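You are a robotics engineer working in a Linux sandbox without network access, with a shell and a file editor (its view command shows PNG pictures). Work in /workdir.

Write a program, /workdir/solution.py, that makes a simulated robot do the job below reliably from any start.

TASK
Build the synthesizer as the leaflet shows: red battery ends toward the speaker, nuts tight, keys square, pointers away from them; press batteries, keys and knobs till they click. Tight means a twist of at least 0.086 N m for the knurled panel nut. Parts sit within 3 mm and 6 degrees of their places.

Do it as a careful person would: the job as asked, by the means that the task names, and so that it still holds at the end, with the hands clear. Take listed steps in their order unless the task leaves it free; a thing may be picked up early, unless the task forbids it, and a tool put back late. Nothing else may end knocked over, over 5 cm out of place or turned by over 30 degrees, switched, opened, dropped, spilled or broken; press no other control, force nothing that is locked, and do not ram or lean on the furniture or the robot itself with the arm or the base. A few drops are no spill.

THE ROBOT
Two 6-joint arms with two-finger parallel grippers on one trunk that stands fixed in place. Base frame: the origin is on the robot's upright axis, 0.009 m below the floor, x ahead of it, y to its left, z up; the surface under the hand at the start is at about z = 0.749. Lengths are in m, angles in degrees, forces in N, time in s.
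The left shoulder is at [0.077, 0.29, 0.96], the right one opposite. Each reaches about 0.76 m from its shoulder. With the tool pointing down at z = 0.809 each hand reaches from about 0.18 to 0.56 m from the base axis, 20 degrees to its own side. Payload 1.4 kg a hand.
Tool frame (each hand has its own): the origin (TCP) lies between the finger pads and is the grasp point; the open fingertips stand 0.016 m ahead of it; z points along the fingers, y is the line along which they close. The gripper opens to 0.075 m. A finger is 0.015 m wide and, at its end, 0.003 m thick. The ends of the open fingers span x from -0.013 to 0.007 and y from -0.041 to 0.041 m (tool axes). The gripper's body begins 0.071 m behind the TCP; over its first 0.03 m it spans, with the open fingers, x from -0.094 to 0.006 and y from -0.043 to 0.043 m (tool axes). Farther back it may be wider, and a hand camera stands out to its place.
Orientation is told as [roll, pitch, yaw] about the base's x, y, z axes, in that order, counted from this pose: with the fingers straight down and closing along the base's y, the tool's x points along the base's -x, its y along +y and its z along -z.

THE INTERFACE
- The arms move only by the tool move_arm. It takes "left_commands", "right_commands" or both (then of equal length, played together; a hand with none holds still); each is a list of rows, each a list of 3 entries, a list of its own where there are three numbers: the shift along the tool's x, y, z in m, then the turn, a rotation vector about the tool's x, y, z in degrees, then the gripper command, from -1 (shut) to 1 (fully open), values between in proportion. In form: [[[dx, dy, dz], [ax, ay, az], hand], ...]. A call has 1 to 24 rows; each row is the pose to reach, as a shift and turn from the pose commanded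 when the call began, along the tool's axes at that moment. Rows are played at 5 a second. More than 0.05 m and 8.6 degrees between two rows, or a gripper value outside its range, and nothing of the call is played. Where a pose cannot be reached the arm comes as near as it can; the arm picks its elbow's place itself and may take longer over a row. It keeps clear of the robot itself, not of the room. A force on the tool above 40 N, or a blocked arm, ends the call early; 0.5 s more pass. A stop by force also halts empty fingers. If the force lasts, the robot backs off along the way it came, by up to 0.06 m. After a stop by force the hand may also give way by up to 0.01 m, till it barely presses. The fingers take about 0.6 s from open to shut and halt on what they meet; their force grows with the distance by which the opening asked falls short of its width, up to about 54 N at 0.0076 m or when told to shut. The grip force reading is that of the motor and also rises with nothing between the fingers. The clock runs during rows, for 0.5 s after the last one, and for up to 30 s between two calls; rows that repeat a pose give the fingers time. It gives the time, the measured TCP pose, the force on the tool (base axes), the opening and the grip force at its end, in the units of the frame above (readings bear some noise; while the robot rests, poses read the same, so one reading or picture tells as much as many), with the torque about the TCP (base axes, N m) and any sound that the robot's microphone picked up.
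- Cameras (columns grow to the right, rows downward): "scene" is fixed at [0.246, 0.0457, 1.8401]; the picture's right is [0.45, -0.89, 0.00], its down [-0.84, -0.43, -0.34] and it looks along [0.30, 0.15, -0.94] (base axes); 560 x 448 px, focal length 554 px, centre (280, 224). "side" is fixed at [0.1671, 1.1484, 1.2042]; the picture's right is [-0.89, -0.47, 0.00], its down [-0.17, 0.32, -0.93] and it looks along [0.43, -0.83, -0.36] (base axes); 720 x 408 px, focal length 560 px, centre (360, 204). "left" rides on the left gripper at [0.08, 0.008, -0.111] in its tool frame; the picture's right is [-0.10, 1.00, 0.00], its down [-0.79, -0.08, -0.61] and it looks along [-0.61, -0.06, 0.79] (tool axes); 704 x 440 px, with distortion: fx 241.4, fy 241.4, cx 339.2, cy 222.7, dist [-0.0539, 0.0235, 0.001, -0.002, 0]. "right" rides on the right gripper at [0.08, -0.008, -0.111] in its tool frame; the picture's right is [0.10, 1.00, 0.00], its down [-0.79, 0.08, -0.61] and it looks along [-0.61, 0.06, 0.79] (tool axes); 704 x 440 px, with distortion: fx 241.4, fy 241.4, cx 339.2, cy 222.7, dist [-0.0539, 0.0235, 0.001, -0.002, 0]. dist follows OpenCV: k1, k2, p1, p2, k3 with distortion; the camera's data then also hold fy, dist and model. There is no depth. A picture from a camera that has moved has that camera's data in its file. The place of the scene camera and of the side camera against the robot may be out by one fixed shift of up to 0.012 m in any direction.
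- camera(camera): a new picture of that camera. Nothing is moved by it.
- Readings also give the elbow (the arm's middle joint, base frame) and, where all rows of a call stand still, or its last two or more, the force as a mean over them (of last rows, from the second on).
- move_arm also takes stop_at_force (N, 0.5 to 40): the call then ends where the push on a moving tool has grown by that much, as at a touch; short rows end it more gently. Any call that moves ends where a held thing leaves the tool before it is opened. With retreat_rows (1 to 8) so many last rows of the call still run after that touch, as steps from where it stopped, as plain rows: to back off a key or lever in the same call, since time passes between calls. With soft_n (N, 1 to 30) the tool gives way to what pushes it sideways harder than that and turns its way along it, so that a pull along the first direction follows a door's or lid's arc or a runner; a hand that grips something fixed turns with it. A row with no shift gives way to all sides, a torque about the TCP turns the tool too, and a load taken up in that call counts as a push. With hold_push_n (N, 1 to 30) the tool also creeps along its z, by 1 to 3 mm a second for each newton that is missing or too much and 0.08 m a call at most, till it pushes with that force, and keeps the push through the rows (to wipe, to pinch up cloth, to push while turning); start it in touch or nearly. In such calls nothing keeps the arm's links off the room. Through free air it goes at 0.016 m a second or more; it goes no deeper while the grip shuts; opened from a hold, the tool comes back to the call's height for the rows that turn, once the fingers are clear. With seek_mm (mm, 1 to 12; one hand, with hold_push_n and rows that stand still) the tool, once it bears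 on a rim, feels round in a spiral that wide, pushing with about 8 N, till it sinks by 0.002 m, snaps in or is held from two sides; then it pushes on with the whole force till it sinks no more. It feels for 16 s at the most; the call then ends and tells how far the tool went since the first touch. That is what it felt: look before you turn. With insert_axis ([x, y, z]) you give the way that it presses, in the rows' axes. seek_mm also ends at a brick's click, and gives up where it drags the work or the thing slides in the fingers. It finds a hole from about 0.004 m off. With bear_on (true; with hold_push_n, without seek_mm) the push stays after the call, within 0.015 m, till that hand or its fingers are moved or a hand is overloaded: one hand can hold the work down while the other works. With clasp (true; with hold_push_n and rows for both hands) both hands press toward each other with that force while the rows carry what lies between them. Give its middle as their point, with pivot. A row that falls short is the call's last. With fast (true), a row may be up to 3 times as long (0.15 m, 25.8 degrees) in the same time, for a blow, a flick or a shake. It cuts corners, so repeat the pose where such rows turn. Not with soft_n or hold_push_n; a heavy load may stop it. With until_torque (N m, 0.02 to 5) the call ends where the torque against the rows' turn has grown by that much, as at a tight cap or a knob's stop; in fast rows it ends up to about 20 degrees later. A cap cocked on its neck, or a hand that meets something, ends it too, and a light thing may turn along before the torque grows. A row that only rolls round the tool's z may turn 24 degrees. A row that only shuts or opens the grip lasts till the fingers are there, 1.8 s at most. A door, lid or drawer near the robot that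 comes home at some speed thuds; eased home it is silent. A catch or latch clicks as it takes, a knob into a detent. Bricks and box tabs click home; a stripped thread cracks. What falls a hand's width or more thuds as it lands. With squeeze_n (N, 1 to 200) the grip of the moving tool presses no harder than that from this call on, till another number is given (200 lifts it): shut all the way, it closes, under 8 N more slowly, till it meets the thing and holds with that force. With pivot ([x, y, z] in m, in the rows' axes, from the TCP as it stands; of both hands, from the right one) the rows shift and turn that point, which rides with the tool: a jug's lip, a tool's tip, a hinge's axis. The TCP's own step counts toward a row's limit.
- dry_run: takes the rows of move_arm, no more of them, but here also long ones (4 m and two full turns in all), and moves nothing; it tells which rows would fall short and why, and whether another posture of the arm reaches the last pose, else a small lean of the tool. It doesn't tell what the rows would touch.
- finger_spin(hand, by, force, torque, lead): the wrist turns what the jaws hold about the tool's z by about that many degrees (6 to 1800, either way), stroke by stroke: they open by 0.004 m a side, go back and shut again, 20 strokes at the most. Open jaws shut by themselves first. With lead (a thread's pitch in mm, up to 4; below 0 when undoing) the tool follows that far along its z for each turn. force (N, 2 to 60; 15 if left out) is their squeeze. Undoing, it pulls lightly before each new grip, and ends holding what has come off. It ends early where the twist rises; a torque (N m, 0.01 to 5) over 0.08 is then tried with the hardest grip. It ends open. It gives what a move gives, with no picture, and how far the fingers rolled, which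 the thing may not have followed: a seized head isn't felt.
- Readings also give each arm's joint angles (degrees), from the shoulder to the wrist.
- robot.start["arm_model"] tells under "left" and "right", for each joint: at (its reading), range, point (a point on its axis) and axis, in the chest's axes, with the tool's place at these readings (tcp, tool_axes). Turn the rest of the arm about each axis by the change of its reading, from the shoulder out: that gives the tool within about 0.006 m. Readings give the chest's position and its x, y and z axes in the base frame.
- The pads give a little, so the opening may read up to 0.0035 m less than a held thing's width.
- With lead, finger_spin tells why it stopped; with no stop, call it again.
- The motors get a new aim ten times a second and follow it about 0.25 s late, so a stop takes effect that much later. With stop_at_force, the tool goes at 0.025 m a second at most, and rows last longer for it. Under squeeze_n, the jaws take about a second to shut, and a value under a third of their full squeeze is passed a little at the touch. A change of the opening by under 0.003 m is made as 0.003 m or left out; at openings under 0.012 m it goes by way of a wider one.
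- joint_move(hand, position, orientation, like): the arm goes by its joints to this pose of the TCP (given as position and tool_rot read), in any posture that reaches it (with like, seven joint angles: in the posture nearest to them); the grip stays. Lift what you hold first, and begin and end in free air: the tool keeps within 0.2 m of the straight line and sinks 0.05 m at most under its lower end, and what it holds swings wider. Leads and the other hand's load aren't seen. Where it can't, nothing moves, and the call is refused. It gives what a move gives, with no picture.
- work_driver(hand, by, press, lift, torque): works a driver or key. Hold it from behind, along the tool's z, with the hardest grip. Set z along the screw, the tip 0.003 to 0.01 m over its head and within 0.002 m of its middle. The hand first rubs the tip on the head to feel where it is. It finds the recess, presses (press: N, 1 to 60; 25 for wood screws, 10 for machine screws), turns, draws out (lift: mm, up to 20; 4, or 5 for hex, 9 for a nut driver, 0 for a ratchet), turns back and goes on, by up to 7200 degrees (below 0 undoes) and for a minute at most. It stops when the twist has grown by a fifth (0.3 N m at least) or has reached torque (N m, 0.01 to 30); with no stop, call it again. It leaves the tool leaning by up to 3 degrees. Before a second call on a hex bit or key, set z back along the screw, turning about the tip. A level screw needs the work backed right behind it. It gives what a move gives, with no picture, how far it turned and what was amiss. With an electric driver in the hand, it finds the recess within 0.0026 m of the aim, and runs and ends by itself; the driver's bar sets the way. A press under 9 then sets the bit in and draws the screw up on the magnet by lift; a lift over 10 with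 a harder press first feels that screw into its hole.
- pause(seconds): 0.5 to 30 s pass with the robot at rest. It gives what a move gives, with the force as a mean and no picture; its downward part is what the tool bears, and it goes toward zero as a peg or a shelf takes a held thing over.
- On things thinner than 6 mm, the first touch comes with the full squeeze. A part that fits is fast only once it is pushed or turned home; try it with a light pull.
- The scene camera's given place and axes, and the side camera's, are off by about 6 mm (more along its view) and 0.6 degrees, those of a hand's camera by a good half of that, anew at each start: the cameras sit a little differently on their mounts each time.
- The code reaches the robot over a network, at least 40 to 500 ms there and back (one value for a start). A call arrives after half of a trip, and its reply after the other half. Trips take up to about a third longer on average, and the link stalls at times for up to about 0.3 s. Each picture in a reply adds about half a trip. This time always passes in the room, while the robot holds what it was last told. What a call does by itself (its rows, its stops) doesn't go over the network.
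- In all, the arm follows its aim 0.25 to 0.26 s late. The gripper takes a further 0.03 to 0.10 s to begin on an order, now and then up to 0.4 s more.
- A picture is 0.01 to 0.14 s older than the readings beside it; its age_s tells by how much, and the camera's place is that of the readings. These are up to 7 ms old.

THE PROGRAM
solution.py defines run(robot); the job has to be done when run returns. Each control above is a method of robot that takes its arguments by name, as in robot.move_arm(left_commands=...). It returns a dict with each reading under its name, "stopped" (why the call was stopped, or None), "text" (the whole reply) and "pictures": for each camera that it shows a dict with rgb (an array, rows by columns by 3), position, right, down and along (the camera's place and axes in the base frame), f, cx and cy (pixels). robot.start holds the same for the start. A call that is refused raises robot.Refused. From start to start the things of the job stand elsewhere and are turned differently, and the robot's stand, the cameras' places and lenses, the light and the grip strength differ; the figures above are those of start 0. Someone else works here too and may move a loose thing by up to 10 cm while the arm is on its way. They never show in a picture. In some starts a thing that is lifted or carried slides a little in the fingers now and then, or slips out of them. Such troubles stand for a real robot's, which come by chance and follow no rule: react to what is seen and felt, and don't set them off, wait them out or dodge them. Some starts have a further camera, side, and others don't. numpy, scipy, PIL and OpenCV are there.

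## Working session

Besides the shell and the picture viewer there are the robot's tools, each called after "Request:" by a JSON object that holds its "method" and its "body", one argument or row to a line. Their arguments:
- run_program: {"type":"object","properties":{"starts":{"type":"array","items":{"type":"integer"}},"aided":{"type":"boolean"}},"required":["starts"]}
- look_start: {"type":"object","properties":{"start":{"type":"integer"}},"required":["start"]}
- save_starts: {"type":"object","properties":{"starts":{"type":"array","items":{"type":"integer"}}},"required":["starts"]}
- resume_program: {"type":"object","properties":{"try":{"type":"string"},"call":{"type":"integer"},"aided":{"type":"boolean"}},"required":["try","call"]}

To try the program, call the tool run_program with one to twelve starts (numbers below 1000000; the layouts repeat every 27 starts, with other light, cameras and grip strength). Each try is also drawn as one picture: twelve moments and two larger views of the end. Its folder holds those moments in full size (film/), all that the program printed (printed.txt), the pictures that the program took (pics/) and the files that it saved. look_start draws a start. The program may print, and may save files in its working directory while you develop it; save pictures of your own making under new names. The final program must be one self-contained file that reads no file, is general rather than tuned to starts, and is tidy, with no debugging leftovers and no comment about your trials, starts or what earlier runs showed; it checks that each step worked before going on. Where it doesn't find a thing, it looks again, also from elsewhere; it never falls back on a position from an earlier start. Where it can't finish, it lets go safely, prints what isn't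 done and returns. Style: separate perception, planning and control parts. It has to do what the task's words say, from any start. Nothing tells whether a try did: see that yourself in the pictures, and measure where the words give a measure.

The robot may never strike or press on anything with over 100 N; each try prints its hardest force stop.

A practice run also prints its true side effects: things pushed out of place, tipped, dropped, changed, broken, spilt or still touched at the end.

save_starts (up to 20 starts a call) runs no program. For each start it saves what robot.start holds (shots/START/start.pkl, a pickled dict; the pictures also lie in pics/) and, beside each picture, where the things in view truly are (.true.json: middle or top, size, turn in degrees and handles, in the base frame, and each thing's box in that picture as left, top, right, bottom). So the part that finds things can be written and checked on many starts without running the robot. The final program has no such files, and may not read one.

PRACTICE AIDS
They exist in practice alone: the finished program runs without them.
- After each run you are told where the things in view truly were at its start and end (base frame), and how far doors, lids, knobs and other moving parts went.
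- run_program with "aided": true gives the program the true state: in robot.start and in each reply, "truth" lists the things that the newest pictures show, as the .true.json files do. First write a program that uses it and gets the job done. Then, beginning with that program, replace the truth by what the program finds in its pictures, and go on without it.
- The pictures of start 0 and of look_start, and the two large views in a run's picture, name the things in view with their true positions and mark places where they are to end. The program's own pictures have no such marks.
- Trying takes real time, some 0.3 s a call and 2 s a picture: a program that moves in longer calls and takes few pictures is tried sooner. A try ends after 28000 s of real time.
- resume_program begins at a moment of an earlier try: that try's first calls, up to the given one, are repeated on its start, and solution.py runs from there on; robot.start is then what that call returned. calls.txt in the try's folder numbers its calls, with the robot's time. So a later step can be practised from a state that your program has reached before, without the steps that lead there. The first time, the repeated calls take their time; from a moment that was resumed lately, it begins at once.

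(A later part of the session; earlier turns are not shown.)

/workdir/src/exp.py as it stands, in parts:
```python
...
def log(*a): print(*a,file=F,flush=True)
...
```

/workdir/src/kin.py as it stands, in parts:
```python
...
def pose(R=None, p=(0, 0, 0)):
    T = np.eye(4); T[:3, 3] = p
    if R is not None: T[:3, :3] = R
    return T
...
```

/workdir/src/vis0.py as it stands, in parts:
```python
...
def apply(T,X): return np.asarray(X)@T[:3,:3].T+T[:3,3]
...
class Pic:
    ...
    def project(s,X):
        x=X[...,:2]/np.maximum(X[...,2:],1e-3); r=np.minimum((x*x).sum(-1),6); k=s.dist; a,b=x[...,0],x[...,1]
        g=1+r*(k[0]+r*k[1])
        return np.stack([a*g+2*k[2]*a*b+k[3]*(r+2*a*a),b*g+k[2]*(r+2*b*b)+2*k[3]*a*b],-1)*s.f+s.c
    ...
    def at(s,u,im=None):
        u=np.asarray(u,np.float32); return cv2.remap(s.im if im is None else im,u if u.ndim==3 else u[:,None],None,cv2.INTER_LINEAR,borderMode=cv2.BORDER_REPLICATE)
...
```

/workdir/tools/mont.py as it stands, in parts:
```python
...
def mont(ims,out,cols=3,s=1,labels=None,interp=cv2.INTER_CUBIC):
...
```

```bash
cd /workdir && cat src/vis0.py && cat src/exp.py
```

```text
import numpy as np, cv2
from scipy.spatial import ConvexHull
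from kin import *
def apply(T,X): return np.asarray(X)@T[:3,:3].T+T[:3,3]
def nudge(T,v): return T@pose(from_rotvec(np.degrees(v[3:])),v[:3])
def unit(v): return v/np.linalg.norm(v,axis=-1,keepdims=True)
COL=dict(wood=(120,78,60),black=(45,45,48),white=(235,235,230),red=(200,40,40),green=(35,125,65),blue=(35,80,190),yellow=(215,200,50),panel=(60,60,66),teal=(40,160,125),pale=(190,190,185))
class Solid:
    def __init__(s,pts,mat=None,crease=50,flat=False,w=1.):
        pts=np.asarray(pts,float)/1000; h=ConvexHull(pts); s.V=pts; eq=h.equations
        f=np.repeat(np.arange(len(eq)),3); g=h.neighbors.ravel(); v=np.stack([np.roll(h.simplices,-1,1),np.roll(h.simplices,-2,1)],-1).reshape(-1,2)
        cos=(eq[f,:3]*eq[g,:3]).sum(1); k=(f<g)&(cos<.9999)
        if flat: k&=(eq[f,2]>.99)|(eq[g,2]>.99)
        s.E=v[k]; s.F=np.stack([eq[f[k]],eq[g[k]]],1); s.sharp=cos[k]<np.cos(np.radians(crease))
        s.P=eq[np.unique(eq.round(4)+0.,axis=0,return_index=True)[1]]
        s.c=pts.mean(0); s.r=np.linalg.norm(pts-s.c,axis=1).max(); s.mat=mat; s.w=w
    def hit(s,o,D):
        den=D@s.P[:,:3].T; den[den==0]=1e-12; t=-(s.P[:,:3]@o+s.P[:,3])/den
        tin=np.where(den<0,t,-9).max(1)
        return np.where((tin<np.where(den>0,t,9).min(1))&(tin>0),tin,np.inf)
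def box(x,y,z0,z1,w,h,mat=None,b=0,**k):
    c=np.array([[-1,-1],[1,-1],[1,1],[-1,1]])/2
    L=[(w,h,z0),(w,h,z1)] if not b else [(w-2*b,h-2*b,z0),(w-2*b,h-2*b,z1)]+[(w-2*b*i,h-2*b*(1-i),z) for i in (0,1) for z in (z0+b,z1-b)]
    return Solid(np.vstack([np.c_[c*[a,d]+[x,y],[z]*4] for a,d,z in L]),mat,flat=z1-z0<.4,**k)
def lathe(x,y,prof,mat=None,n=20,ph=0,**k):
    a=np.arange(n)*2*np.pi/n+np.radians(ph); c=np.c_[np.cos(a),np.sin(a)]*(1.008 if n>8 else 1)
    return Solid(np.vstack([np.c_[c*r+[x,y],[z]*n] for r,z in prof]),mat,flat=prof[-1][1]-prof[0][1]<.4,**k)
def cyl(x,y,z0,z1,r,mat=None,**k): return lathe(x,y,[(r,z0),(r,z1)],mat,**k)
def cast(model,o,D):
    t=np.full(len(D),np.inf); who=np.full(len(D),-1); U=unit(D)
    for k,s in enumerate(model):
        v=s.c-o; i=np.flatnonzero((U@v)**2>v@v-s.r**2)
        if len(i):
            h=s.hit(o,D[i]); b=h<t[i]; t[i[b]]=h[b]; who[i[b]]=k
    return t,who
class Pic:
    def __init__(s,p):
        s.rgb=p['rgb']; s.f=p['f']; s.c=np.array([p['cx'],p['cy']]); s.dist=np.array(p.get('dist',np.zeros(5)),float)
        s.K=np.array([[s.f,0,s.c[0]],[0,s.f,s.c[1]],[0,0,1]])
        R=np.array([p['right'],p['down'],p['along']]).T; u,_,v=np.linalg.svd(R); s.T=pose(u@v,p['position'])
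        s.mask=None; s._im=None
    @property
    def im(s):
        if s._im is None: s._im=cv2.GaussianBlur(s.rgb.astype(np.float32),(0,0),.7)
        return s._im
    def project(s,X):
        x=X[...,:2]/np.maximum(X[...,2:],1e-3); r=np.minimum((x*x).sum(-1),6); k=s.dist; a,b=x[...,0],x[...,1]
        g=1+r*(k[0]+r*k[1])
        return np.stack([a*g+2*k[2]*a*b+k[3]*(r+2*a*a),b*g+k[2]*(r+2*b*b)+2*k[3]*a*b],-1)*s.f+s.c
    def rays(s,u):
        x=cv2.undistortPoints(np.asarray(u,float).reshape(-1,1,2),s.K,s.dist)[:,0]; return np.c_[x,np.ones(len(x))]
    def at(s,u,im=None):
        u=np.asarray(u,np.float32); return cv2.remap(s.im if im is None else im,u if u.ndim==3 else u[:,None],None,cv2.INTER_LINEAR,borderMode=cv2.BORDER_REPLICATE)
    def sees(s,Xc):
        u=s.project(Xc); ok=(Xc[:,2]>.02)&(u>3).all(1)&(u<np.array(s.rgb.shape[1::-1])-4).all(1)
        if s.mask is not None: ok[ok]=s.mask[u[ok,1].astype(int),u[ok,0].astype(int)]==0
        return ok
def edges(model,pic,T,step=3.):
    o=inv(T)[:3,3]; out=[]
    for k,s in enumerate(model):
        if not s.w: continue
        a,b=(s.F@np.r_[o,1]>0).T; E=s.E[(a!=b)|(a&b&s.sharp)]
        u=np.clip(pic.project(apply(T,s.V)),-300,1000); L=np.linalg.norm(u[E[:,0]]-u[E[:,1]],axis=1)/step*s.w
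        c=np.r_[0,np.cumsum(L)]; p=np.arange(.5,c[-1]); e=np.searchsorted(c,p)-1
        out.append(np.c_[p*0+k,E[e,0],E[e,1],(p-c[e])/L[e]])
    S=np.vstack(out); X,D=points(model,S); ok=pic.sees(apply(T,X)); S,X=S[ok],X[ok]
    return S[cast(model,o,X-o)[0]>1-.003]
def points(model,S):
    off=np.cumsum([0]+[len(s.V) for s in model]); V=np.vstack([s.V for s in model]); k=off[S[:,0].astype(int)]
    A=V[k+S[:,1].astype(int)]; D=V[k+S[:,2].astype(int)]-A
    return A+D*S[:,3:],unit(D)
def frame(pic,T,X,D):
    u=pic.project(apply(T,X)); t=unit(pic.project(apply(T,X+D*1e-4))-u); return u,t,t[:,::-1]*[1,-1]
def polarity(model,pic,T,X,D):
    u,t,n=frame(pic,T,X,D); C=np.array([COL.get(s.mat,(np.nan,)*3) for s in model]+[(np.nan,)*3],float)
    a,b=(C[cast(model,inv(T)[:3,3],pic.rays(u+k*n)@T[:3,:3])[1]] for k in (-.8,.8))
    e=np.nan_to_num(b-a); m=np.linalg.norm(e,axis=1,keepdims=True); return e/np.maximum(m,1)*(m>50)
def search(pic,T,X,D,pol,R):
    u,t,n=frame(pic,T,X,D)
    s=np.arange(-R-1.5,R+1.6,.5); P=sum(pic.at(u[:,None]+n[:,None]*s[:,None]+t[:,None]*k) for k in (-1,0,1))/3
    d=P[:,2:]-P[:,:-2]; G=np.linalg.norm(d,axis=2); s=s[2:-2]; g=G[:,1:-1]; pk=(g>=G[:,2:])&(g>G[:,:-2])
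    pk&=(d[:,1:-1]*pol[:,None]).sum(2)>=.3*g*pol.any(1)[:,None]
    c=g/(P[:,2:-2].mean(2)+25); c=c*c/(c*c+.1**2)
    sc=pk*c*(g>4)*np.exp(-.5*(s/R*1.3)**2); i=sc.argmax(1); r=np.arange(len(i))
    a,b,e=G[r,i],G[r,i+1],G[r,i+2]; d=s[i]+.25*np.clip((a-e)/np.minimum(a-2*b+e,-1e-6),-1,1)
    return u+n*d[:,None],n,(sc[r,i]>0)*c[r,i]
def jac(pic,T,X,n):
    Xc=apply(T,X); g=np.c_[n,-(n*Xc[:,:2]).sum(1)/Xc[:,2]]*(pic.f/Xc[:,2:])@T[:3,:3]; return np.c_[g,np.cross(X,g)]
def fit(model,pic,T,ranges=(6,4,2.5,2)):
    for k,R in enumerate(ranges):
        if k in (0,len(ranges)-2):
            S=edges(model,pic,T); X,D=points(model,S)
            if len(S)<10: return dict(T=T,S=S,score=0)
            pol=polarity(model,pic,T,X,D)
        m,n,w=search(pic,T,X,D,pol,R)
        for it in range(3):
            r=((m-pic.project(apply(T,X)))*n).sum(1); J=jac(pic,T,X,n)
            W=w/(1+(r/(R*.4))**2)**2; H=J.T@(J*W[:,None])
            T=nudge(T,np.linalg.solve(H+np.diag([1e4]*3+[1e2]*3),J.T@(W*r)))
    return dict(T=T,S=S,m=m,n=n,w=w,r=r,H=H,score=(w*np.exp(-r*r/2/.8**2)).mean())
def coarse(model,pic,T,cov,N=1500,seed=0):
    rng=np.random.default_rng(seed); S=edges(model,pic,T,5.)
    if len(S)<10: return [T]
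    S=S[rng.permutation(len(S))[:200]]; X,D=points(model,S); pol=polarity(model,pic,T,X,D); u,t,n=frame(pic,T,X,D)
    J=np.stack([jac(pic,T,X,n*0+e) for e in np.eye(2)],1).astype(np.float32); L=np.linalg.cholesky(cov); J=J@L
    spread=np.sqrt((J**2).sum((1,2)).mean()); Z=rng.normal(size=(N,6)); Z[0]=0; G=np.einsum('nij,nik->jk',J,J)/len(J)
    has=pol.any(1)
    for sg in (5,3.5,2.5,1.7,1.2):
        if sg>max(spread/3,1.3): continue
        im=cv2.GaussianBlur(np.log(pic.im+25),(0,0),sg*.7); A=np.linalg.cholesky(np.linalg.inv(np.eye(6)*2+G/sg**2*1.5))
        for rep in range(2):
            U=u+(Z@J.reshape(-1,6).T).reshape(len(Z),-1,2); d=pic.at(U+n*sg*.7,im)-pic.at(U-n*sg*.7,im)
            g=np.where(has,np.maximum(np.einsum('ijk,jk->ij',d,pol),0),np.sqrt(np.einsum('ijk,ijk->ij',d,d)))
            sc=(g/(g+.25)).mean(1)-.001*(Z*Z).sum(1); top=Z[np.argsort(-sc)[:30]]
            Z=np.vstack([top,np.repeat(top,20,0)+rng.normal(size=(600,6))@A.T])
    out=[]
    for z in top:
        if all((z-o)@G@(z-o)>9 for o in out): out.append(z)
    return [nudge(T,L@z) for z in out[:3]]
def adjoint(T):
    R,p=T[:3,:3],T[:3,3]; return np.block([[R,np.cross(p,R.T).T],[np.zeros((3,3)),R]])
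def cov6(mm,deg,T=np.eye(4)):
    A=adjoint(T); return A@np.diag(np.r_[np.ones(3)*mm/1000,np.radians(np.ones(3)*deg)]**2)@A.T
def locate(model,pic,T,cov,seed=0): return max((fit(model,pic,t) for t in coarse(model,pic,T,cov,seed=seed)),key=lambda f:f['score'])
def draw(model,pic,T,s=3,crop=None,col=(0,255,255),im=None):
    if im is None: im=cv2.resize(pic.rgb,None,fx=s,fy=s,interpolation=cv2.INTER_CUBIC)
    X,_=points(model,edges(model,pic,T,1.)); u=((pic.project(apply(T,X))+.5)*s).astype(int)
    im[u[:,1],u[:,0]]=col
    if crop and len(u): 
        a=np.maximum(u.min(0)-crop,0); b=u.max(0)+crop; im=im[a[1]:b[1],a[0]:b[0]]
    return im
def tune(build,par,free,items,rounds=4,R=2.5):
    """items: list of [pic,T]; refines the model's dimensions."""
    par=dict(par)
    for _ in range(rounds):
        M=build(par); Ms=[build({**par,k:par[k]+.01}) for k in free]; H=np.eye(len(free))*.5; b=np.zeros(len(free)); sc=[]
        for it in items:
            pic=it[0]; f=fit(M,pic,it[1],(4,R,R)); T=it[1]=f['T']; X,_=points(M,f['S']); u=pic.project(apply(T,X)); n=f['n']; sc.append(f['score'])
            A=np.array([((pic.project(apply(T,points(m,f['S'])[0]))-u)*n).sum(1)/.01 for m in Ms]).T; J=jac(pic,T,X,n); r=((f['m']-u)*n).sum(1)
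            W=np.sqrt(f['w'])/(1+(r/R*2)**2); A=A*W[:,None]; J=J*W[:,None]; A-=J@np.linalg.lstsq(J,A,rcond=None)[0]; H+=A.T@A; b+=A.T@(r*W); pic._im=None
        for k,d in zip(free,np.linalg.solve(H,b)): par[k]=round(par[k]+float(d)*1.3,2)
    print(np.mean(sc).round(3),par); return par
import time, pickle, os
np.set_printoptions(precision=2,suppress=True,linewidth=150)
LOG=[]; F=open('log.txt','w')
def log(*a): print(*a,file=F,flush=True)
class X:
    def __init__(s,robot):
        s.robot=robot; s.r=robot.start; s.TR=s.r.get('truth'); s.cmd={h:s.meas(h) for h in BASE}; s.g={h:1 for h in BASE}
    def find(s,n): return [t for t in s.TR if n in t['name']]
    def meas(s,h): return pose(from_rpy(s.r[h+'_tool_rot']),s.r[h+'_position'])
    def q(s,h): return ik(h,s.meas(h))
    def jm(s,h,T):
        s.r=s.robot.joint_move(hand=h,position=T[:3,3].tolist(),orientation=to_rpy(T[:3,:3]).tolist()); s.cmd[h]=T
    def mv(s,h,Ts,g=None,step=.03,**kw):
        if g is not None: s.g[h]=g
        if not isinstance(Ts,list): Ts=[Ts]
        rows=[]; A=s.cmd[h]
        for T in Ts:
            D=inv(A)@T; rv=rotvec(D[:3,:3]); n=int(max(np.ceil(np.linalg.norm(D[:3,3])/step),np.ceil(np.linalg.norm(rv)/7),1))
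            for k in range(1,n+1):
                E=inv(s.cmd[h])@A@pose(from_rotvec(rv*k/n),D[:3,3]*k/n); rows.append([E[:3,3].tolist(),rotvec(E[:3,:3]).tolist(),s.g[h]])
            A=T
        s.r=s.robot.move_arm(**{h+'_commands':rows},**kw); s.cmd[h]=A
        return s.r
    def say(s,h,*a):
        r=s.r; log(*a,r['time'],np.array(r[h+'_position'])*1000,r[h+'_tool_rot'],r[h+'_wrist_force'],r[h+'_opening'],r[h+'_grasp_force'],r['stopped'],[l for l in r['text'].split('\n') if not l.startswith(('left_','right_','chest','time')) and 'joints allow' not in l])
    def cam(s,c,tag):
        r=s.robot.camera(camera=c); LOG.append(dict(tag=tag,cam=c,pic=r['pictures'][c],read={k:v for k,v in s.r.items() if k not in('pictures','truth')},truth=r['truth'])); return r
```

```bash
cd /workdir && cat tools/truth.py tools/crop.py tools/mont.py tools/pl0.py tools/fi1.py tools/cal0.py; cat shots/0/pics/*scene*.true.json | head -c 2500; ls shots/0 shots/0/pics start0/pics
```

```text
import json,glob,pickle
def things(i):
    out=[]
    for f in sorted(glob.glob(f'/workdir/shots/{i}/pics/*.true.json')):
        for t in json.load(open(f))['things']:
            if not any(o['name']==t['name'] and o['centre']==t['centre'] for o in out): out.append(t)
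    return out
def start(i): return pickle.load(open(f'/workdir/shots/{i}/start.pkl','rb'))
import sys
from PIL import Image
f=sys.argv[1]; x0,y0,x1,y1=map(int,sys.argv[2:6]); s=float(sys.argv[6]); out=sys.argv[7] if len(sys.argv)>7 else 'v/c.png'
im=Image.open(f).crop((x0,y0,x1,y1)); im=im.resize((int(im.width*s),int(im.height*s)),Image.BICUBIC); im.save(out)
import numpy as np, cv2
def mont(ims,out,cols=3,s=1,labels=None,interp=cv2.INTER_CUBIC):
    ims=[cv2.resize(np.ascontiguousarray(i),None,fx=s,fy=s,interpolation=interp if s>=1 else cv2.INTER_AREA) for i in ims]
    h=max(i.shape[0] for i in ims);w=max(i.shape[1] for i in ims)
    cols=min(cols,len(ims))
    W=np.zeros((h*((len(ims)+cols-1)//cols),w*cols,3),np.uint8)
    for k,i in enumerate(ims):
        if i.ndim==2: i=np.dstack([i]*3)
        i=np.ascontiguousarray(i)
        if labels is not None: cv2.putText(i,str(labels[k]),(3,14),0,.5,(255,255,0),1)
        W[k//cols*h:k//cols*h+i.shape[0],k%cols*w:k%cols*w+i.shape[1]]=i
    cv2.imwrite(out,W[...,::-1])
import sys,pickle,json,time; sys.path[:0]=['/workdir/tools','/workdir/src']
from vis0 import *; from mont import *; import truth
from types import SimpleNamespace as NS
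np.set_printoptions(precision=2,suppress=True,linewidth=170)
PP=dict(L=260,W=80,H=20,b=1.2,sx=119,hr=5.5,hz=44,sr=2.8,sz=66,rx=70,ro=15.5,ri=12,rz=25,l1=-71,l2=-8,ly=-26,lw=56,lh=15,p=20,pl=10,pw=2,bw=56,bh=17,bz=23,cx=18,cy=8.5,cw=6,ct=2.5,cz=33,ex=27,ez=36,ew=10,et=2,sb=1)
def plinth(p):
    p=NS(**p)
    m=[box(0,0,0,p.H,p.L,p.W,'wood',b=p.b,w=.5) if 0 else Solid(box(0,0,0,p.H,p.L,p.W,b=p.b).V*1000,'wood',w=.5),cyl(p.rx,0,p.H,p.rz,p.ro,'black',crease=100),cyl(p.rx,0,p.rz,p.rz+.05,p.ri,w=.3)]
    for x in (-p.sx,p.sx): m+=[cyl(x,0,p.H,p.hz,p.hr,n=6,crease=100),lathe(x,0,[(p.sr,p.hz),(p.sr,p.sz-p.sb),(p.sr-p.sb,p.sz)],crease=100)]
    for x in (p.l1,p.l2):
        m+=[box(x,p.ly,p.H,p.H+.1,p.lw,p.lh,'white'),box(x-p.p,p.ly,p.H,p.H+.2,p.pl,p.pw,'black'),box(x+p.p,p.ly,p.H,p.H+.2,p.pl,p.pw,'red'),box(x+p.p,p.ly,p.H,p.H+.2,p.pw,p.pl,'red'),box(x,0,p.H,p.bz,p.bw,p.bh,'black',crease=100)]
        m+=[box(x+i*p.cx,j*p.cy,p.H,p.cz,p.cw,p.ct,'black',crease=100) for i in (-1,1) for j in (-1,1)]+[box(x+i*p.ex,0,p.H,p.ez,p.et,p.ew,crease=100) for i in (-1,1)]
    return m
def gmask(L,c):
    a=np.array([l['pic']['rgb'].mean(2) for l in L if l['cam']==c]); m=(np.percentile(a,70,axis=0)<85).astype(np.uint8); m[:170]=0
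    m[310:,200:520]=1
    return cv2.dilate(cv2.morphologyEx(m,cv2.MORPH_CLOSE,np.ones((15,15))),np.ones((9,9)))
if __name__=='__main__':
    M=plinth(PP); out={}; ims=[]
    for st in (2,13,1,9):
        L=pickle.load(open(f'runs/005_start{st}/log.pkl','rb')); mask=gmask(L,'left')
        t=[t for t in truth.things(st) if 'plinth' in t['name']][0]; P=pose(rz(t['yaw']),t['centre'][:2]+[t['foot_top_z'][0]])
        L=[l for l in L if l['tag']=='plinth']
        for l in L:
            p=l['P']=Pic(l['pic']); p.mask=mask; l['tool']=pose(from_rpy(l['read']['left_tool_rot']),l['read']['left_position'])
            l['fit']=max([locate(M,p,inv(p.T)@P,cov6(6,2.5,inv(P)@l['tool']),seed=k) for k in range(2)],key=lambda f:f['score']); p._im=None
        out[st]=(L,P,mask); print(st,np.array([l['fit']['score'] for l in L]))
    pickle.dump(out,open('v/pl.pkl','wb'))
    items=[[l['P'],l['fit']['T']] for st in out for l in out[st][0] if l['fit']['score']>.45]
    par=tune(plinth,PP,[k for k in PP if k not in('L','H')],items,8)
    pickle.dump(par,open('v/plpar.pkl','wb')); M=plinth(par)
    mont([draw(M,*items[i],2.5,10) for i in (0,13)],'v/a.png',1)
import sys; sys.path[:0]=['tools','src']
from pl0 import *
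import glob
def tool(r,h): return pose(from_rpy(r[h+'_tool_rot']),r[h+'_position'])
FP=dict(z0=14,f0=3,b0=-3,t0=2,z1=6,f1=4.5,b1=-7,t1=3.3,z2=-14,f2=5,b2=-18,t2=6.5,z3=-49,f3=6,b3=-45,t3=21.5,z4=-66,f4=7,b4=-60,t4=23,gap=0)
def finger(p,op):
    ring=lambda k,s:[(p[a+str(k)],s*(op*500+p['gap']+t),p['z%d'%k]) for a in 'fb' for t in (0,p['t%d'%k]*(1 if a=='f' else .7))]
    return [Solid(ring(k,s)+ring(k+1,s),'finger',crease=170) for s in (-1,1) for k in range(4)]
import vis0
_edges=vis0.edges
def sil(model,pic,T,step=3.):
    S=_edges(model,pic,T,step*.6); X,D=points(model,S); u,t,n=frame(pic,T,X,D)
    a,b=(cast(model,inv(T)[:3,3],pic.rays(u+k*n)@T[:3,:3])[1]<0 for k in (-.8,.8))
    return S[(a!=b)&(u[:,1]<292)]
def pol(model,pic,T,X,D):
    u,t,n=frame(pic,T,X,D); return np.where(cast(model,inv(T)[:3,3],pic.rays(u+.8*n)@T[:3,:3])[1]<0,1,-1)[:,None]*np.ones(3)/3**.5
vis0.edges=sil; vis0.polarity=pol
def log6(T): return np.r_[T[:3,3],np.radians(rotvec(T[:3,:3]))]
groups=[]
for i in sorted(int(f.split('/')[1]) for f in glob.glob('shots/*')):
    s=truth.start(i)
    for h in BASE:
        p=Pic(s['pictures'][h]); M=inv(tool(s,h))@p.T; groups.append(dict(h=h,M=M,T=inv(M),pics=[(p,.075)]))
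for h in BASE: print(h,np.std([np.r_[g['M'][:3,3]*1000,rotvec(g['M'][:3,:3])] for g in groups if g['h']==h],0))
for st in (2,17):
    L=pickle.load(open(f'runs/006_start{st}/log.pkl','rb'))
    for h in BASE:
        ls=[l for l in L if l['tag']=='finger' and l['cam']==h]; M=inv(tool(ls[0]['read'],h))@Pic(ls[0]['pic']).T
        groups.append(dict(h=h,M=M,T=inv(M),pics=[(Pic(l['pic']),l['read'][h+'_opening']) for l in ls]))
par=dict(FP); free=[k for k in FP if k not in ('z4',)]; PR=np.linalg.inv(cov6(3,.3))
for R in (12,10,8,6,5,4,3,3,2.5,2,2,2,2,2):
    H=np.eye(len(free))*(3 if R<9 else 1e9); b=np.zeros(len(free)); cache={}; rs=[]
    for g in groups:
        T=g['T']; As=[];Js=[];r_=[]
        for pic,op in g['pics']:
            if op not in cache: cache[op]=[finger(par,op)]+[finger({**par,k:par[k]+.01},op) for k in free]
            M=cache[op][0]; S=sil(M,pic,T); X,D=points(M,S); m,n,w=search(pic,T,X,D,pol(M,pic,T,X,D),R); u=pic.project(apply(T,X)); r=((m-u)*n).sum(1); W=np.sqrt(w)/(1+(r/R*2)**2)*1.; rs.append(np.median(abs(r)))
            As.append(np.array([((pic.project(apply(T,points(m,S)[0]))-u)*n).sum(1)/.01 for m in cache[op][1:]]).T*W[:,None]); Js.append(jac(pic,T,X,n)@adjoint(inv(T))*W[:,None]); r_.append(r*W); pic._im=None
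        e=log6(T@g['M']); A=np.vstack(As+[np.zeros((6,len(free)))]); J=np.vstack(Js+[np.sqrt(PR)]); r=np.concatenate(r_+[-np.sqrt(PR)@e]); g['lin']=(A,J,r)
        A=A-J@np.linalg.lstsq(J,A,rcond=None)[0]; H+=A.T@A; b+=A.T@r
    d=np.linalg.solve(H,b)
    for k,v in zip(free,d): par[k]=round(par[k]+float(v),2)
    for g in groups:
        A,J,r=g['lin']; g['T']=nudge(np.eye(4),np.linalg.lstsq(J,r-A@d,rcond=None)[0])@g['T']
print(np.mean(rs),par)
sc=np.r_[[1000]*3,[57.3]*3]
for h in BASE:
    E=np.array([log6(g['T']@g['M'])*sc for g in groups if g['h']==h]); A=np.array([np.r_[inv(g['T'])[:3,3]*1000,rotvec(inv(g['T'])[:3,:3])] for g in groups if g['h']==h])
    print(h,'err',E.mean(0),E.std(0),'abs',A.mean(0),A.std(0))
mont([draw(finger(par,op),pic,g['T'],3,10) for g,(pic,op) in ((groups[0],groups[0]['pics'][0]),(groups[-1],groups[-1]['pics'][3]))],'v/a.png',1)
import sys; sys.path[:0]=['tools','src']
from pl0 import *
from scipy.optimize import least_squares
out=pickle.load(open('v/pl.pkl','rb'))
def log6(T): return np.r_[T[:3,3],np.radians(rotvec(T[:3,:3]))]
def torques(h,q):
    F=links(h,q); ms=[(1.5,apply(F[1],[0,0,.13]),1),(1.0,apply(F[2],[-.05,0,.12]),2),(.45,apply(F[3],[0,0,.06]),3),(.4,apply(F[4],[0,0,.02]),4),(.7,apply(F[5],[0,0,.07]),5)]
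    ax=[2,1,1,1,0,2]
    return np.array([sum(F[j][:3,ax[j]]@np.cross(c-F[j][:3,3],[0,0,-9.81*m]) for m,c,k in ms if k>=j) for j in range(6)])
G=dict(obj=[.003]*3+[.0001,.0001,.005],cam=[.003]*3+[.007]*3,off=[2.]*6,sag=[1e-6,.15,.15,.5,.5,1e-6],play=[.3]*6,gplay=[.3]*6,base=[.01]*3+[.01]*3,tilt=[.01]*12,ln=[.002]*18)
for st,(L,P,mask) in out.items():
    qs=[ik('left',l['tool']) for l in L]; taus=[torques('left',q) for q in qs]; dirs=[np.sign(qs[i]-qs[i-1]) for i in range(len(qs))]; dirs[0]=np.sign(qs[0]-joints('left',truth.start(st)['left_joint angles']))
    for use in (['obj','cam','off'],['obj','cam','off','sag'],['obj','cam','off','sag','play'],['obj','cam','off','sag','gplay'],['obj','cam','off','sag','tilt','ln'],['obj','cam','off','sag','tilt','ln','play','gplay']):
        def unpack(x):
            d={k:np.zeros(len(v)) for k,v in G.items()}; i=0
            for k in use: d[k]=x[i:i+len(G[k])]*G[k]; i+=len(G[k])
            return d
        def res(x,show=False):
            d=unpack(x); r=[]; e=[]
            for l,q,tau,s in zip(L,qs,taus,dirs):
                F=links('left',q+d['off']+d['sag']*tau+d['play']*s+d['gplay']*np.tanh(tau/.1)); T=F[0]
                for j in range(6): T=nudge(T,np.r_[d['ln'][3*j:3*j+3],np.insert(d['tilt'][2*j:2*j+2],[2,1,1,1,0,2][j],0)])@inv(F[j])@F[j+1] if 'tilt' in use else F[j+1]
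                C=nudge(T@inv(l['tool'])@l['P'].T,d['cam']); dl=log6(inv(l['fit']['T'])@inv(C)@nudge(P,d['obj']))
                r.append(np.linalg.cholesky(l['fit']['H']/l['fit']['w'].sum()).T@dl/.1)
            if show: return np.linalg.norm(r,axis=1)*.1
            return np.r_[np.ravel(r),x]
        s=least_squares(res,np.zeros(sum(len(G[k]) for k in use)),method='lm',ftol=1e-3); s=least_squares(res,s.x,loss='soft_l1',f_scale=3,max_nfev=8); d=unpack(s.x)
        print(st,use[3:],'rms px med %.2f'%np.median(res(s.x,True)),'cost',round(s.cost), *([d['off'],d['sag'],d['play'],d['cam'][:3]*1000,np.degrees(d['cam'][3:]),d['obj'][:3]*1000] if use[-1]=='play' else [d['play'],d['gplay'],res(s.x,True)] if len(use)>7 else []))
{"time_s": 0.0, "things": [{"name": "synthesizer plinth", "centre": [0.487, 0.237, 0.782], "size": [0.26, 0.08, 0.066], "yaw": 44.0, "tilt": 0, "foot_top_z": [0.749, 0.815], "box": [207, 205, 265, 283]}, {"name": "speaker", "centre": [0.47, 0.462, 0.767], "size": [0.04, 0.04, 0.02], "yaw": -3.0, "tilt": 0, "foot_top_z": [0.757, 0.777], "box": [131, 217, 152, 237]}, {"name": "circuit board", "centre": [0.67, 0.607, 0.776], "size": [0.252, 0.058, 0.024], "yaw": 97.0, "tilt": 7, "foot_top_z": [0.749, 0.804], "box": [78, 102, 189, 149]}, {"name": "front panel", "centre": [0.611, -0.097, 0.769], "size": [0.252, 0.058, 0.003], "yaw": -98.0, "tilt": 0, "foot_top_z": [0.767, 0.77], "box": [358, 240, 483, 333]}, {"name": "battery", "centre": [0.419, 0.572, 0.756], "size": [0.05, 0.014, 0.014], "yaw": -27.0, "tilt": 9, "foot_top_z": [0.748, 0.764], "box": [72, 219, 97, 238]}, {"name": "battery", "centre": [0.529, 0.625, 0.767], "size": [0.05, 0.014, 0.014], "yaw": 77.0, "tilt": 8, "foot_top_z": [0.757, 0.777], "box": [81, 164, 101, 181]}, {"name": "knurled panel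 nut", "centre": [0.439, 0.051, 0.764], "size": [0.017, 0.017, 0.013], "yaw": -71.0, "tilt": 0, "foot_top_z": [0.757, 0.77], "box": [312, 325, 321, 335]}, {"name": "knurled panel nut", "centre": [0.516, 0.058, 0.756], "size": [0.017, 0.017, 0.013], "yaw": 105.0, "tilt": 0, "foot_top_z": [0.749, 0.762], "box": [325, 290, 334, 299]}, {"name": "key cap", "centre": [0.541, -0.069, 0.764], "size": [0.018, 0.018, 0.013], "yaw": 7.0, "tilt": 0, "foot_top_z": [0.757, 0.77], "box": [388, 305, 399, 316]}, {"name": "key cap", "centre": [0.536, -0.102, 0.764], "size": [0.018, 0.018, 0.013], "yaw": -100.0, "tilt": 0, "foot_top_z": [0.757, 0.77], "box": [402, 314, 414, 326]}, {"name": "key cap", "centre": [0.405, 0.077, 0.756], "size": [0.018, 0.018, 0.013], "yaw": -139.0, "tilt": 0, "foot_top_z": [0.749, 0.762], "box": [291, 335, 302, 346]}, {"name": "key cap", "centre": [0.554, -0.032, 0.764], "size": [0.018, 0.018, 0.013], "yaw": 61.0, "tilt": 0, "foot_top_z": [0.757, 0.77], "box": [372, 290, 385, 303]}, {"name": "key cap", "centre": [0.564, 0.047, 0.761], "size": [0.018, 0.018, 0.013], "yaw": -159.0, "tilt": 30, "foot_top_z": [0.749, 0.773], "box": [339, 270, 349, 281]}, {"name": "red knob", "centre": [0.327, -0.02, 0.757], "size": [0.018, 0.018, 0.016], "yaw": 86.0, "tilt": 0, "foot_top_z": [0.749, 0.765], "box": [320, 396, 329, 406]}, {"name": "yellow knob", "centre": [0.41, -0.142, 0.765], "size": [0.018, 0.018, 0.0shots/0:
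pics
start.pkl

shots/0/pics:
000_left.json
000_left.png
000_left.true.json
000_right.json
000_right.png
000_right.true.json
000_scene.json
000_scene.png
000_scene.true.json
000_side.json
000_side.png
000_side.true.json

start0/pics:
000_left.json
000_left.png
000_right.json
000_right.png
000_scene.json
000_scene.png
000_side.json
000_side.png
```

View /workdir/start0/pics/000_scene.png

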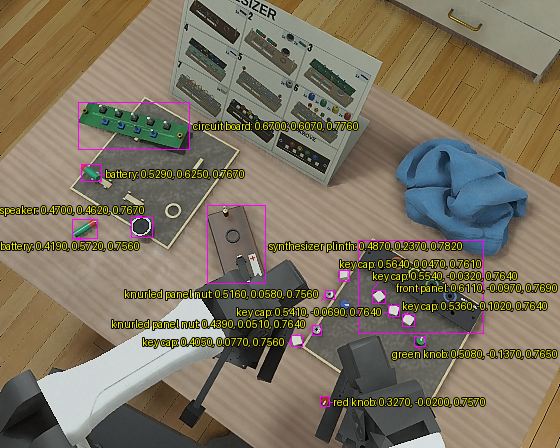

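View /workdir/start0/pics/000_side.png

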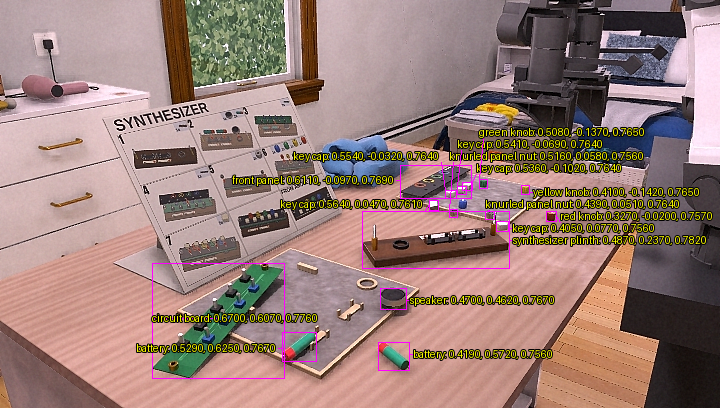

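```bash
cd /workdir && cat > /tmp/a.py <<'E'
import sys; sys.path[:0]=['tools','src']
from pl0 import *
for st in (1,2,9,13):
    L=pickle.load(open(f'runs/005_start{st}/log.pkl','rb')); print(st,[(i,l['tag']) for i,l in enumerate(L) if l['tag']!='plinth'])
L=pickle.load(open(f'runs/005_start2/log.pkl','rb'))
ims=[l['pic']['rgb'] for l in L if 'board' in l['tag'] or l['tag'] in('panel','front panel')]
print(len(ims)); mont(ims[:6],'v/m.png',2,1)
print(pickle.load(open('v/plpar.pkl','rb')))
E
python3 /tmp/a.py
```

```text
1 [(16, 'circuit'), (17, 'circuit'), (18, 'circuit'), (19, 'circuit'), (20, 'speaker'), (21, 'speaker'), (22, 'speaker'), (23, 'speaker'), (24, 'battery'), (25, 'battery'), (26, 'battery'), (27, 'battery'), (28, 'panel nut'), (29, 'panel nut'), (30, 'panel nut'), (31, 'panel nut'), (32, 'panel nut'), (33, 'front'), (34, 'front'), (35, 'front'), (36, 'front'), (37, 'key cap'), (38, 'key cap'), (39, 'key cap'), (40, 'key cap'), (41, 'key cap'), (42, 'key cap'), (43, 'key cap'), (44, 'key cap'), (45, 'knob'), (46, 'knob'), (47, 'knob'), (48, 'knob'), (49, 'knob'), (50, 'knob')]
2 [(16, 'circuit'), (17, 'circuit'), (18, 'circuit'), (19, 'circuit'), (20, 'speaker'), (21, 'speaker'), (22, 'speaker'), (23, 'speaker'), (24, 'battery'), (25, 'battery'), (26, 'battery'), (27, 'battery'), (28, 'panel nut'), (29, 'panel nut'), (30, 'front'), (31, 'front'), (32, 'front'), (33, 'front'), (34, 'key cap'), (35, 'key cap'), (36, 'key cap'), (37, 'key cap'), (38, 'key cap'), (39, 'key cap'), (40, 'key cap'), (41, 'key cap'), (42, 'knob'), (43, 'knob'), (44, 'knob')]
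9 [(16, 'circuit'), (17, 'circuit'), (18, 'circuit'), (19, 'circuit'), (20, 'speaker'), (21, 'speaker'), (22, 'speaker'), (23, 'speaker'), (24, 'battery'), (25, 'battery'), (26, 'battery'), (27, 'battery'), (28, 'panel nut'), (29, 'panel nut'), (30, 'front'), (31, 'front'), (32, 'front'), (33, 'front'), (34, 'key cap'), (35, 'key cap'), (36, 'key cap'), (37, 'key cap'), (38, 'key cap'), (39, 'key cap'), (40, 'key cap'), (41, 'key cap'), (42, 'knob'), (43, 'knob'), (44, 'knob')]
13 [(16, 'circuit'), (17, 'circuit'), (18, 'circuit'), (19, 'circuit'), (20, 'speaker'), (21, 'speaker'), (22, 'speaker'), (23, 'speaker'), (24, 'battery'), (25, 'battery'), (26, 'battery'), (27, 'battery'), (28, 'panel nut'), (29, 'panel nut'), (30, 'front'), (31, 'front'), (32, 'front'), (33, 'front'), (34, 'key cap'), (35, 'key cap'), (36, 'key cap'), (37, 'key cap'), (38, 'key cap'), (39, 'knob'), (40, 'knob'), (41, 'knob')]
0Traceback (most recent call last):
  File "/tmp/a.py", line 7, in <module>
    print(len(ims)); mont(ims[:6],'v/m.png',2,1)
                     ~~~~^^^^^^^^^^^^^^^^^^^^^^^
  File "/workdir/tools/mont.py", line 4, in mont
    h=max(i.shape[0] for i in ims);w=max(i.shape[1] for i in ims)
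ValueError: max() iterable argument is empty
```

View /workdir/v/m.png

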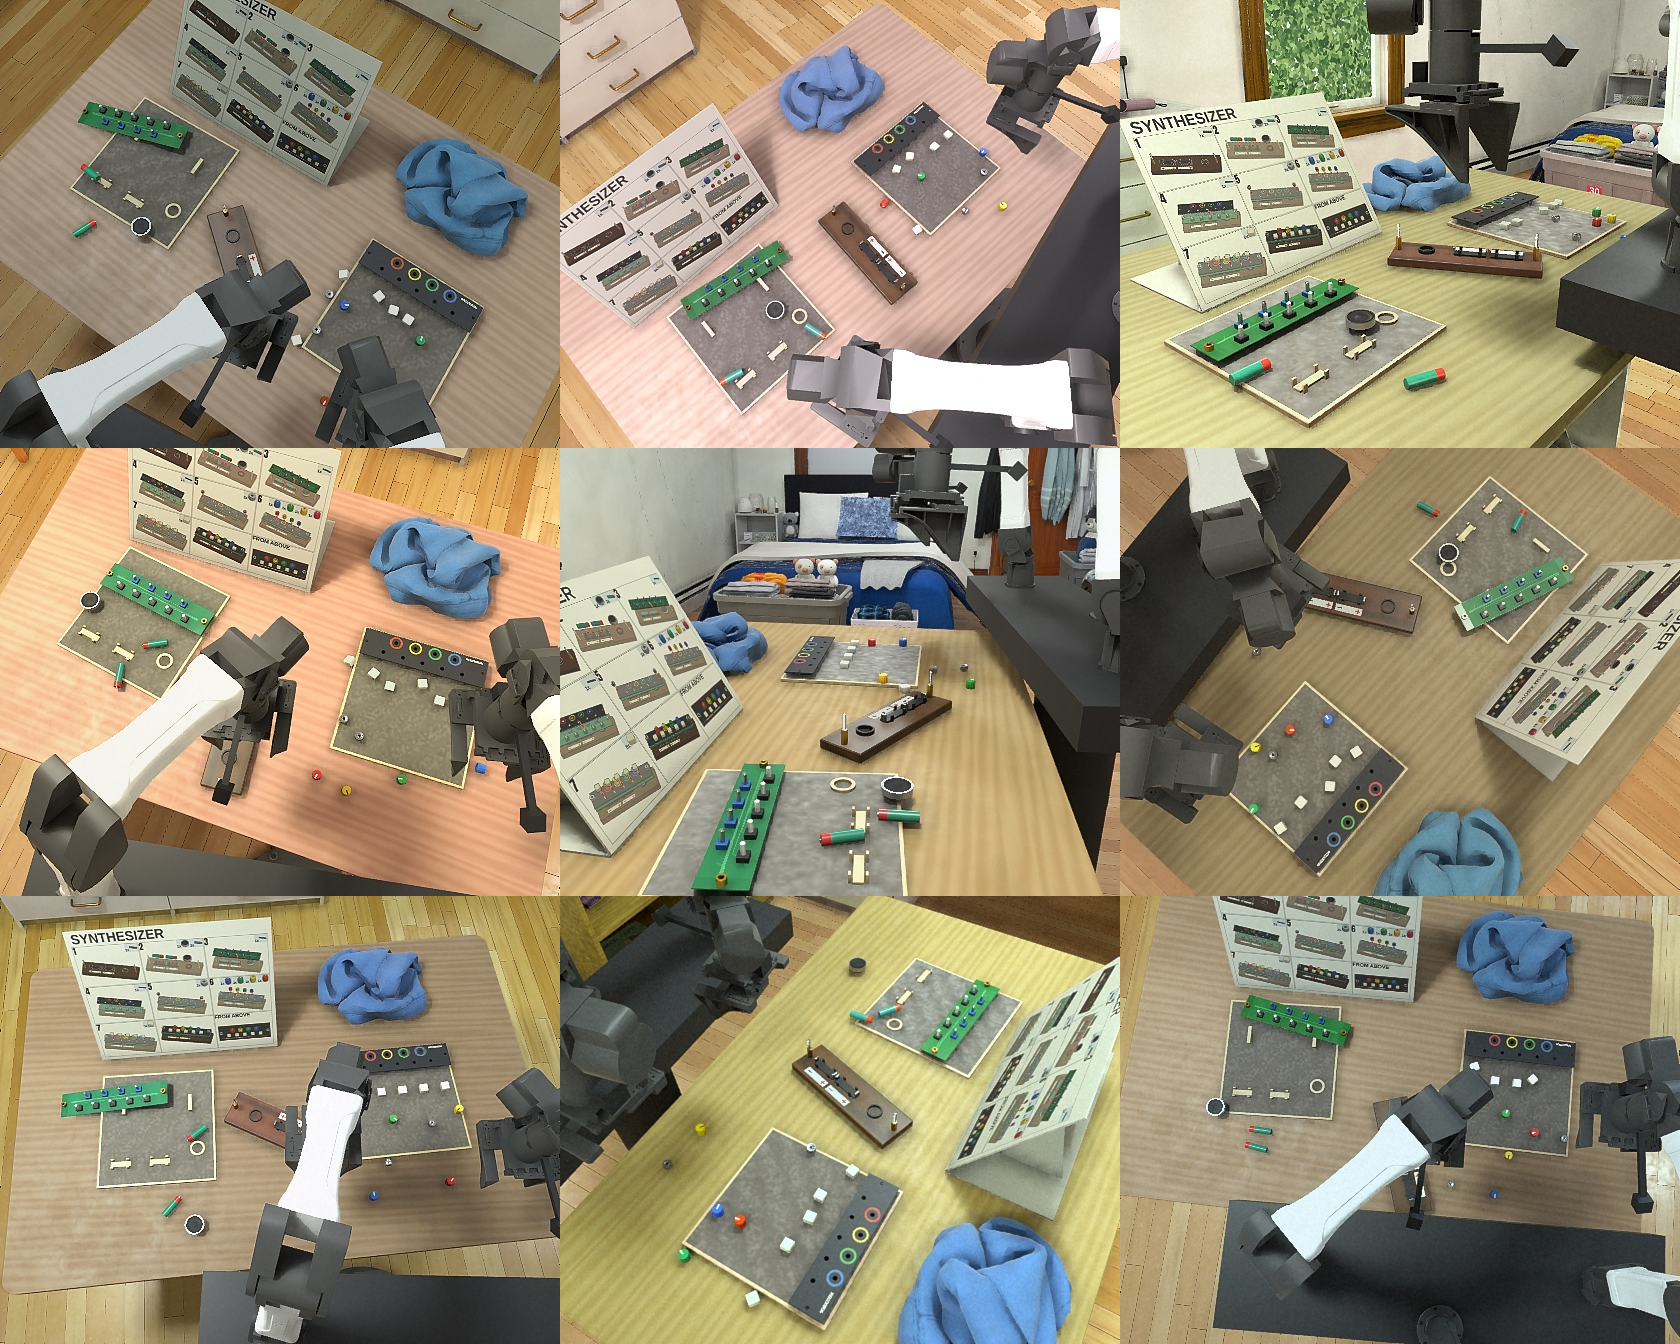

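```bash
cd /workdir && cat > /tmp/a.py <<'E'
import sys; sys.path[:0]=['tools','src']
from pl0 import *
L=pickle.load(open(f'runs/005_start2/log.pkl','rb'))
ims=[l['pic']['rgb'][:300] for l in L if l['tag'] in('circuit','front')]
print(len(ims)); mont(ims[:8],'v/m.png',2,1)
print(pickle.load(open('v/plpar.pkl','rb')))
E
python3 /tmp/a.py
```

```text
8
{'L': 259.72, 'W': 79.17, 'H': 20, 'b': 2.14, 'sx': 118, 'hr': 5.54, 'hz': 40.81, 'sr': 2.11, 'sz': 67.56, 'rx': 68.15, 'ro': 15.07, 'ri': 12.22, 'rz': 25.36, 'l1': -70.14, 'l2': -8.07, 'ly': -24.98, 'lw': 55.56, 'lh': 14.48, 'p': 19.22, 'pl': 9.43, 'pw': 2.41, 'bw': 55.64, 'bh': 16.78, 'bz': 22.8, 'cx': 17.04, 'cy': 9.09, 'cw': 5.8, 'ct': 2.7, 'cz': 30.91, 'ex': 27.56, 'ez': 34.25, 'ew': 9.34, 'et': 2.49, 'sb': 0.8}
```

View /workdir/v/m.png

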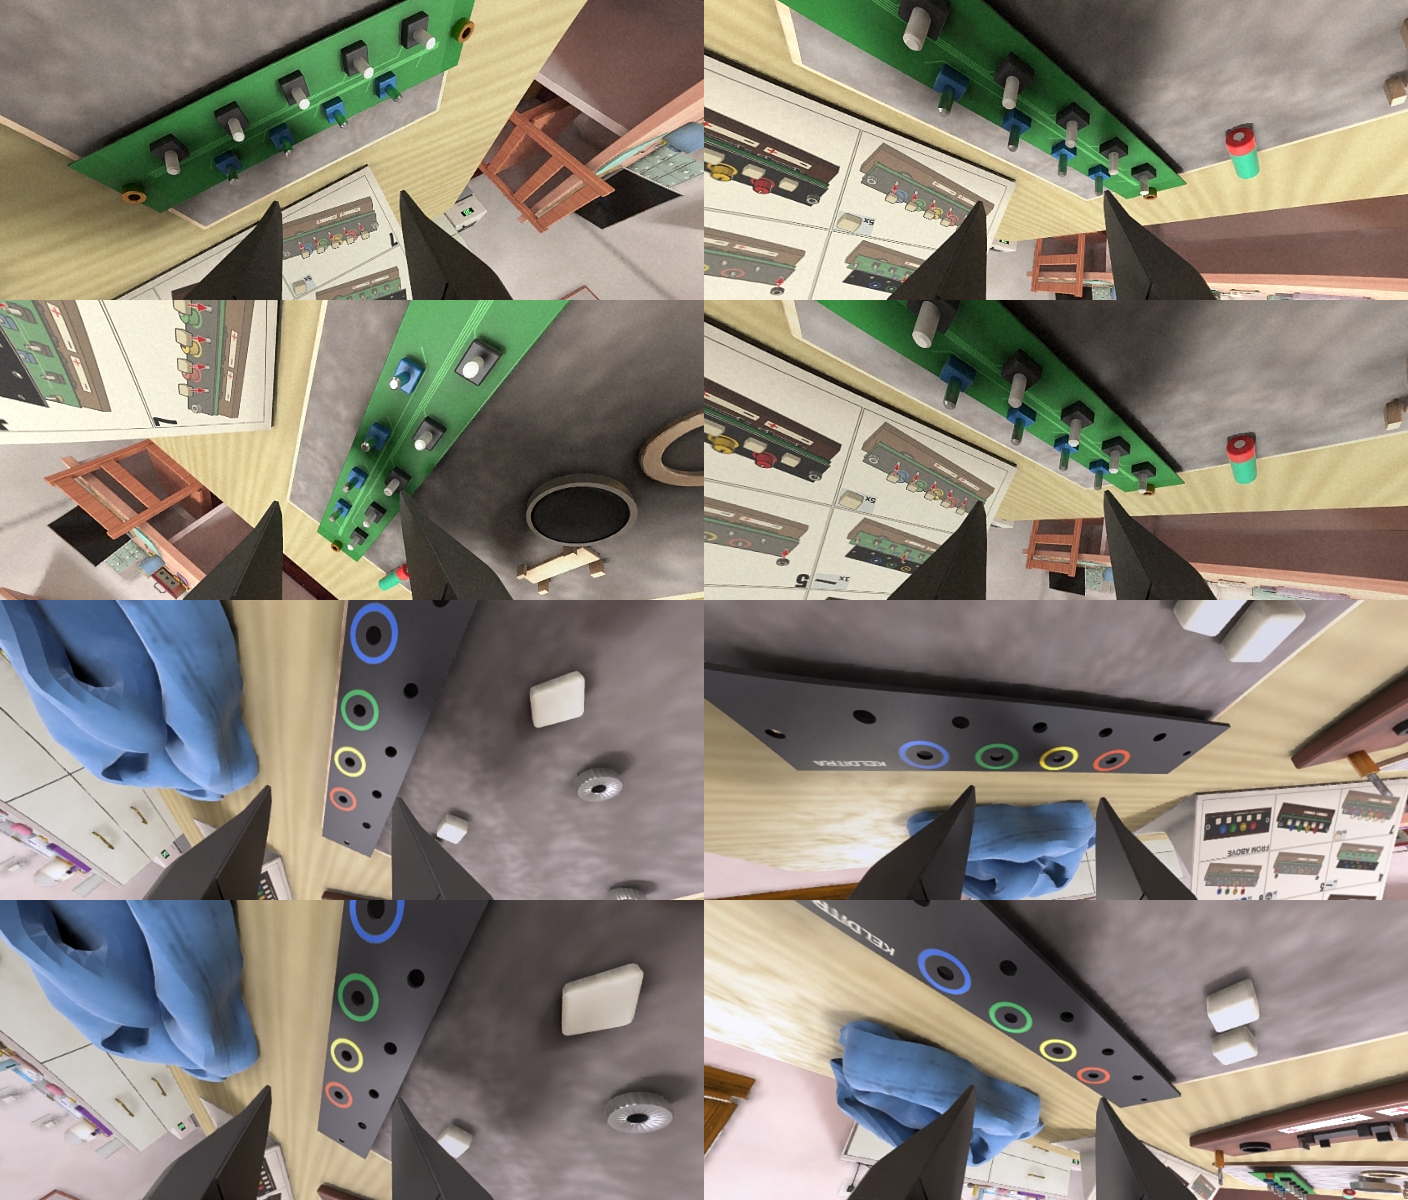

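```bash
cd /workdir && cat > /tmp/a.py <<'E'
import sys; sys.path[:0]=['tools','src']
from pl0 import *
L=pickle.load(open(f'runs/005_start2/log.pkl','rb'))
def pnp(p,X,u):
    ok,r,t=cv2.solvePnP(np.array(X,float)/1000,np.array(u,float),p.K,p.dist,flags=cv2.SOLVEPNP_SQPNP); return pose(cv2.Rodrigues(r)[0],t.ravel())
def rect(p,T,z=0,s=5):
    x,y=np.meshgrid(np.arange(-140,140,1/s),np.arange(40,-40,-1/s)); im=p.at(p.project(apply(T,np.dstack([x,y,x*0+z])/1000)),p.rgb)
    im=np.ascontiguousarray(im)
    for k in range(-120,121,20): im[::6,(k+140)*s]=255; cv2.putText(im,str(k),((k+140)*s,12),0,.4,(255,255,0))
    for k in range(-30,31,10): im[(40-k)*s,::6]=255
    return im
p=Pic(L[16]['pic']); T=pnp(p,[[126,-29,0],[126,29,0],[-126,29,0],[118,0,7],[-118,0,7]],[[68,165],[160,212],[458,65],[132,197],[466,32]]); a=rect(p,T); print(T)
pickle.dump(T,open('/tmp/Tb.pkl','wb'))
p=Pic(L[31]['pic']); T=pnp(p,[[126,29,0],[-126,29,0],[-126,-29,0],[118,0,0],[-118,0,0]],[[797-704,170],[1168-704,173],[1230-704,126],[775-704,133],[1186-704,153]]); b=rect(p,T); print(T)
mont([a,b],'v/m.png',1,1)
E
python3 /tmp/a.py
```

```text
[[-0.9   0.2   0.39 -0.03]
 [ 0.44  0.39  0.81 -0.08]
 [ 0.01  0.9  -0.44  0.15]
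 [ 0.    0.    0.    1.  ]]
[[-0.95 -0.26  0.15 -0.01]
 [ 0.05  0.36  0.93 -0.05]
 [-0.3   0.9  -0.33  0.14]
 [ 0.    0.    0.    1.  ]]
```

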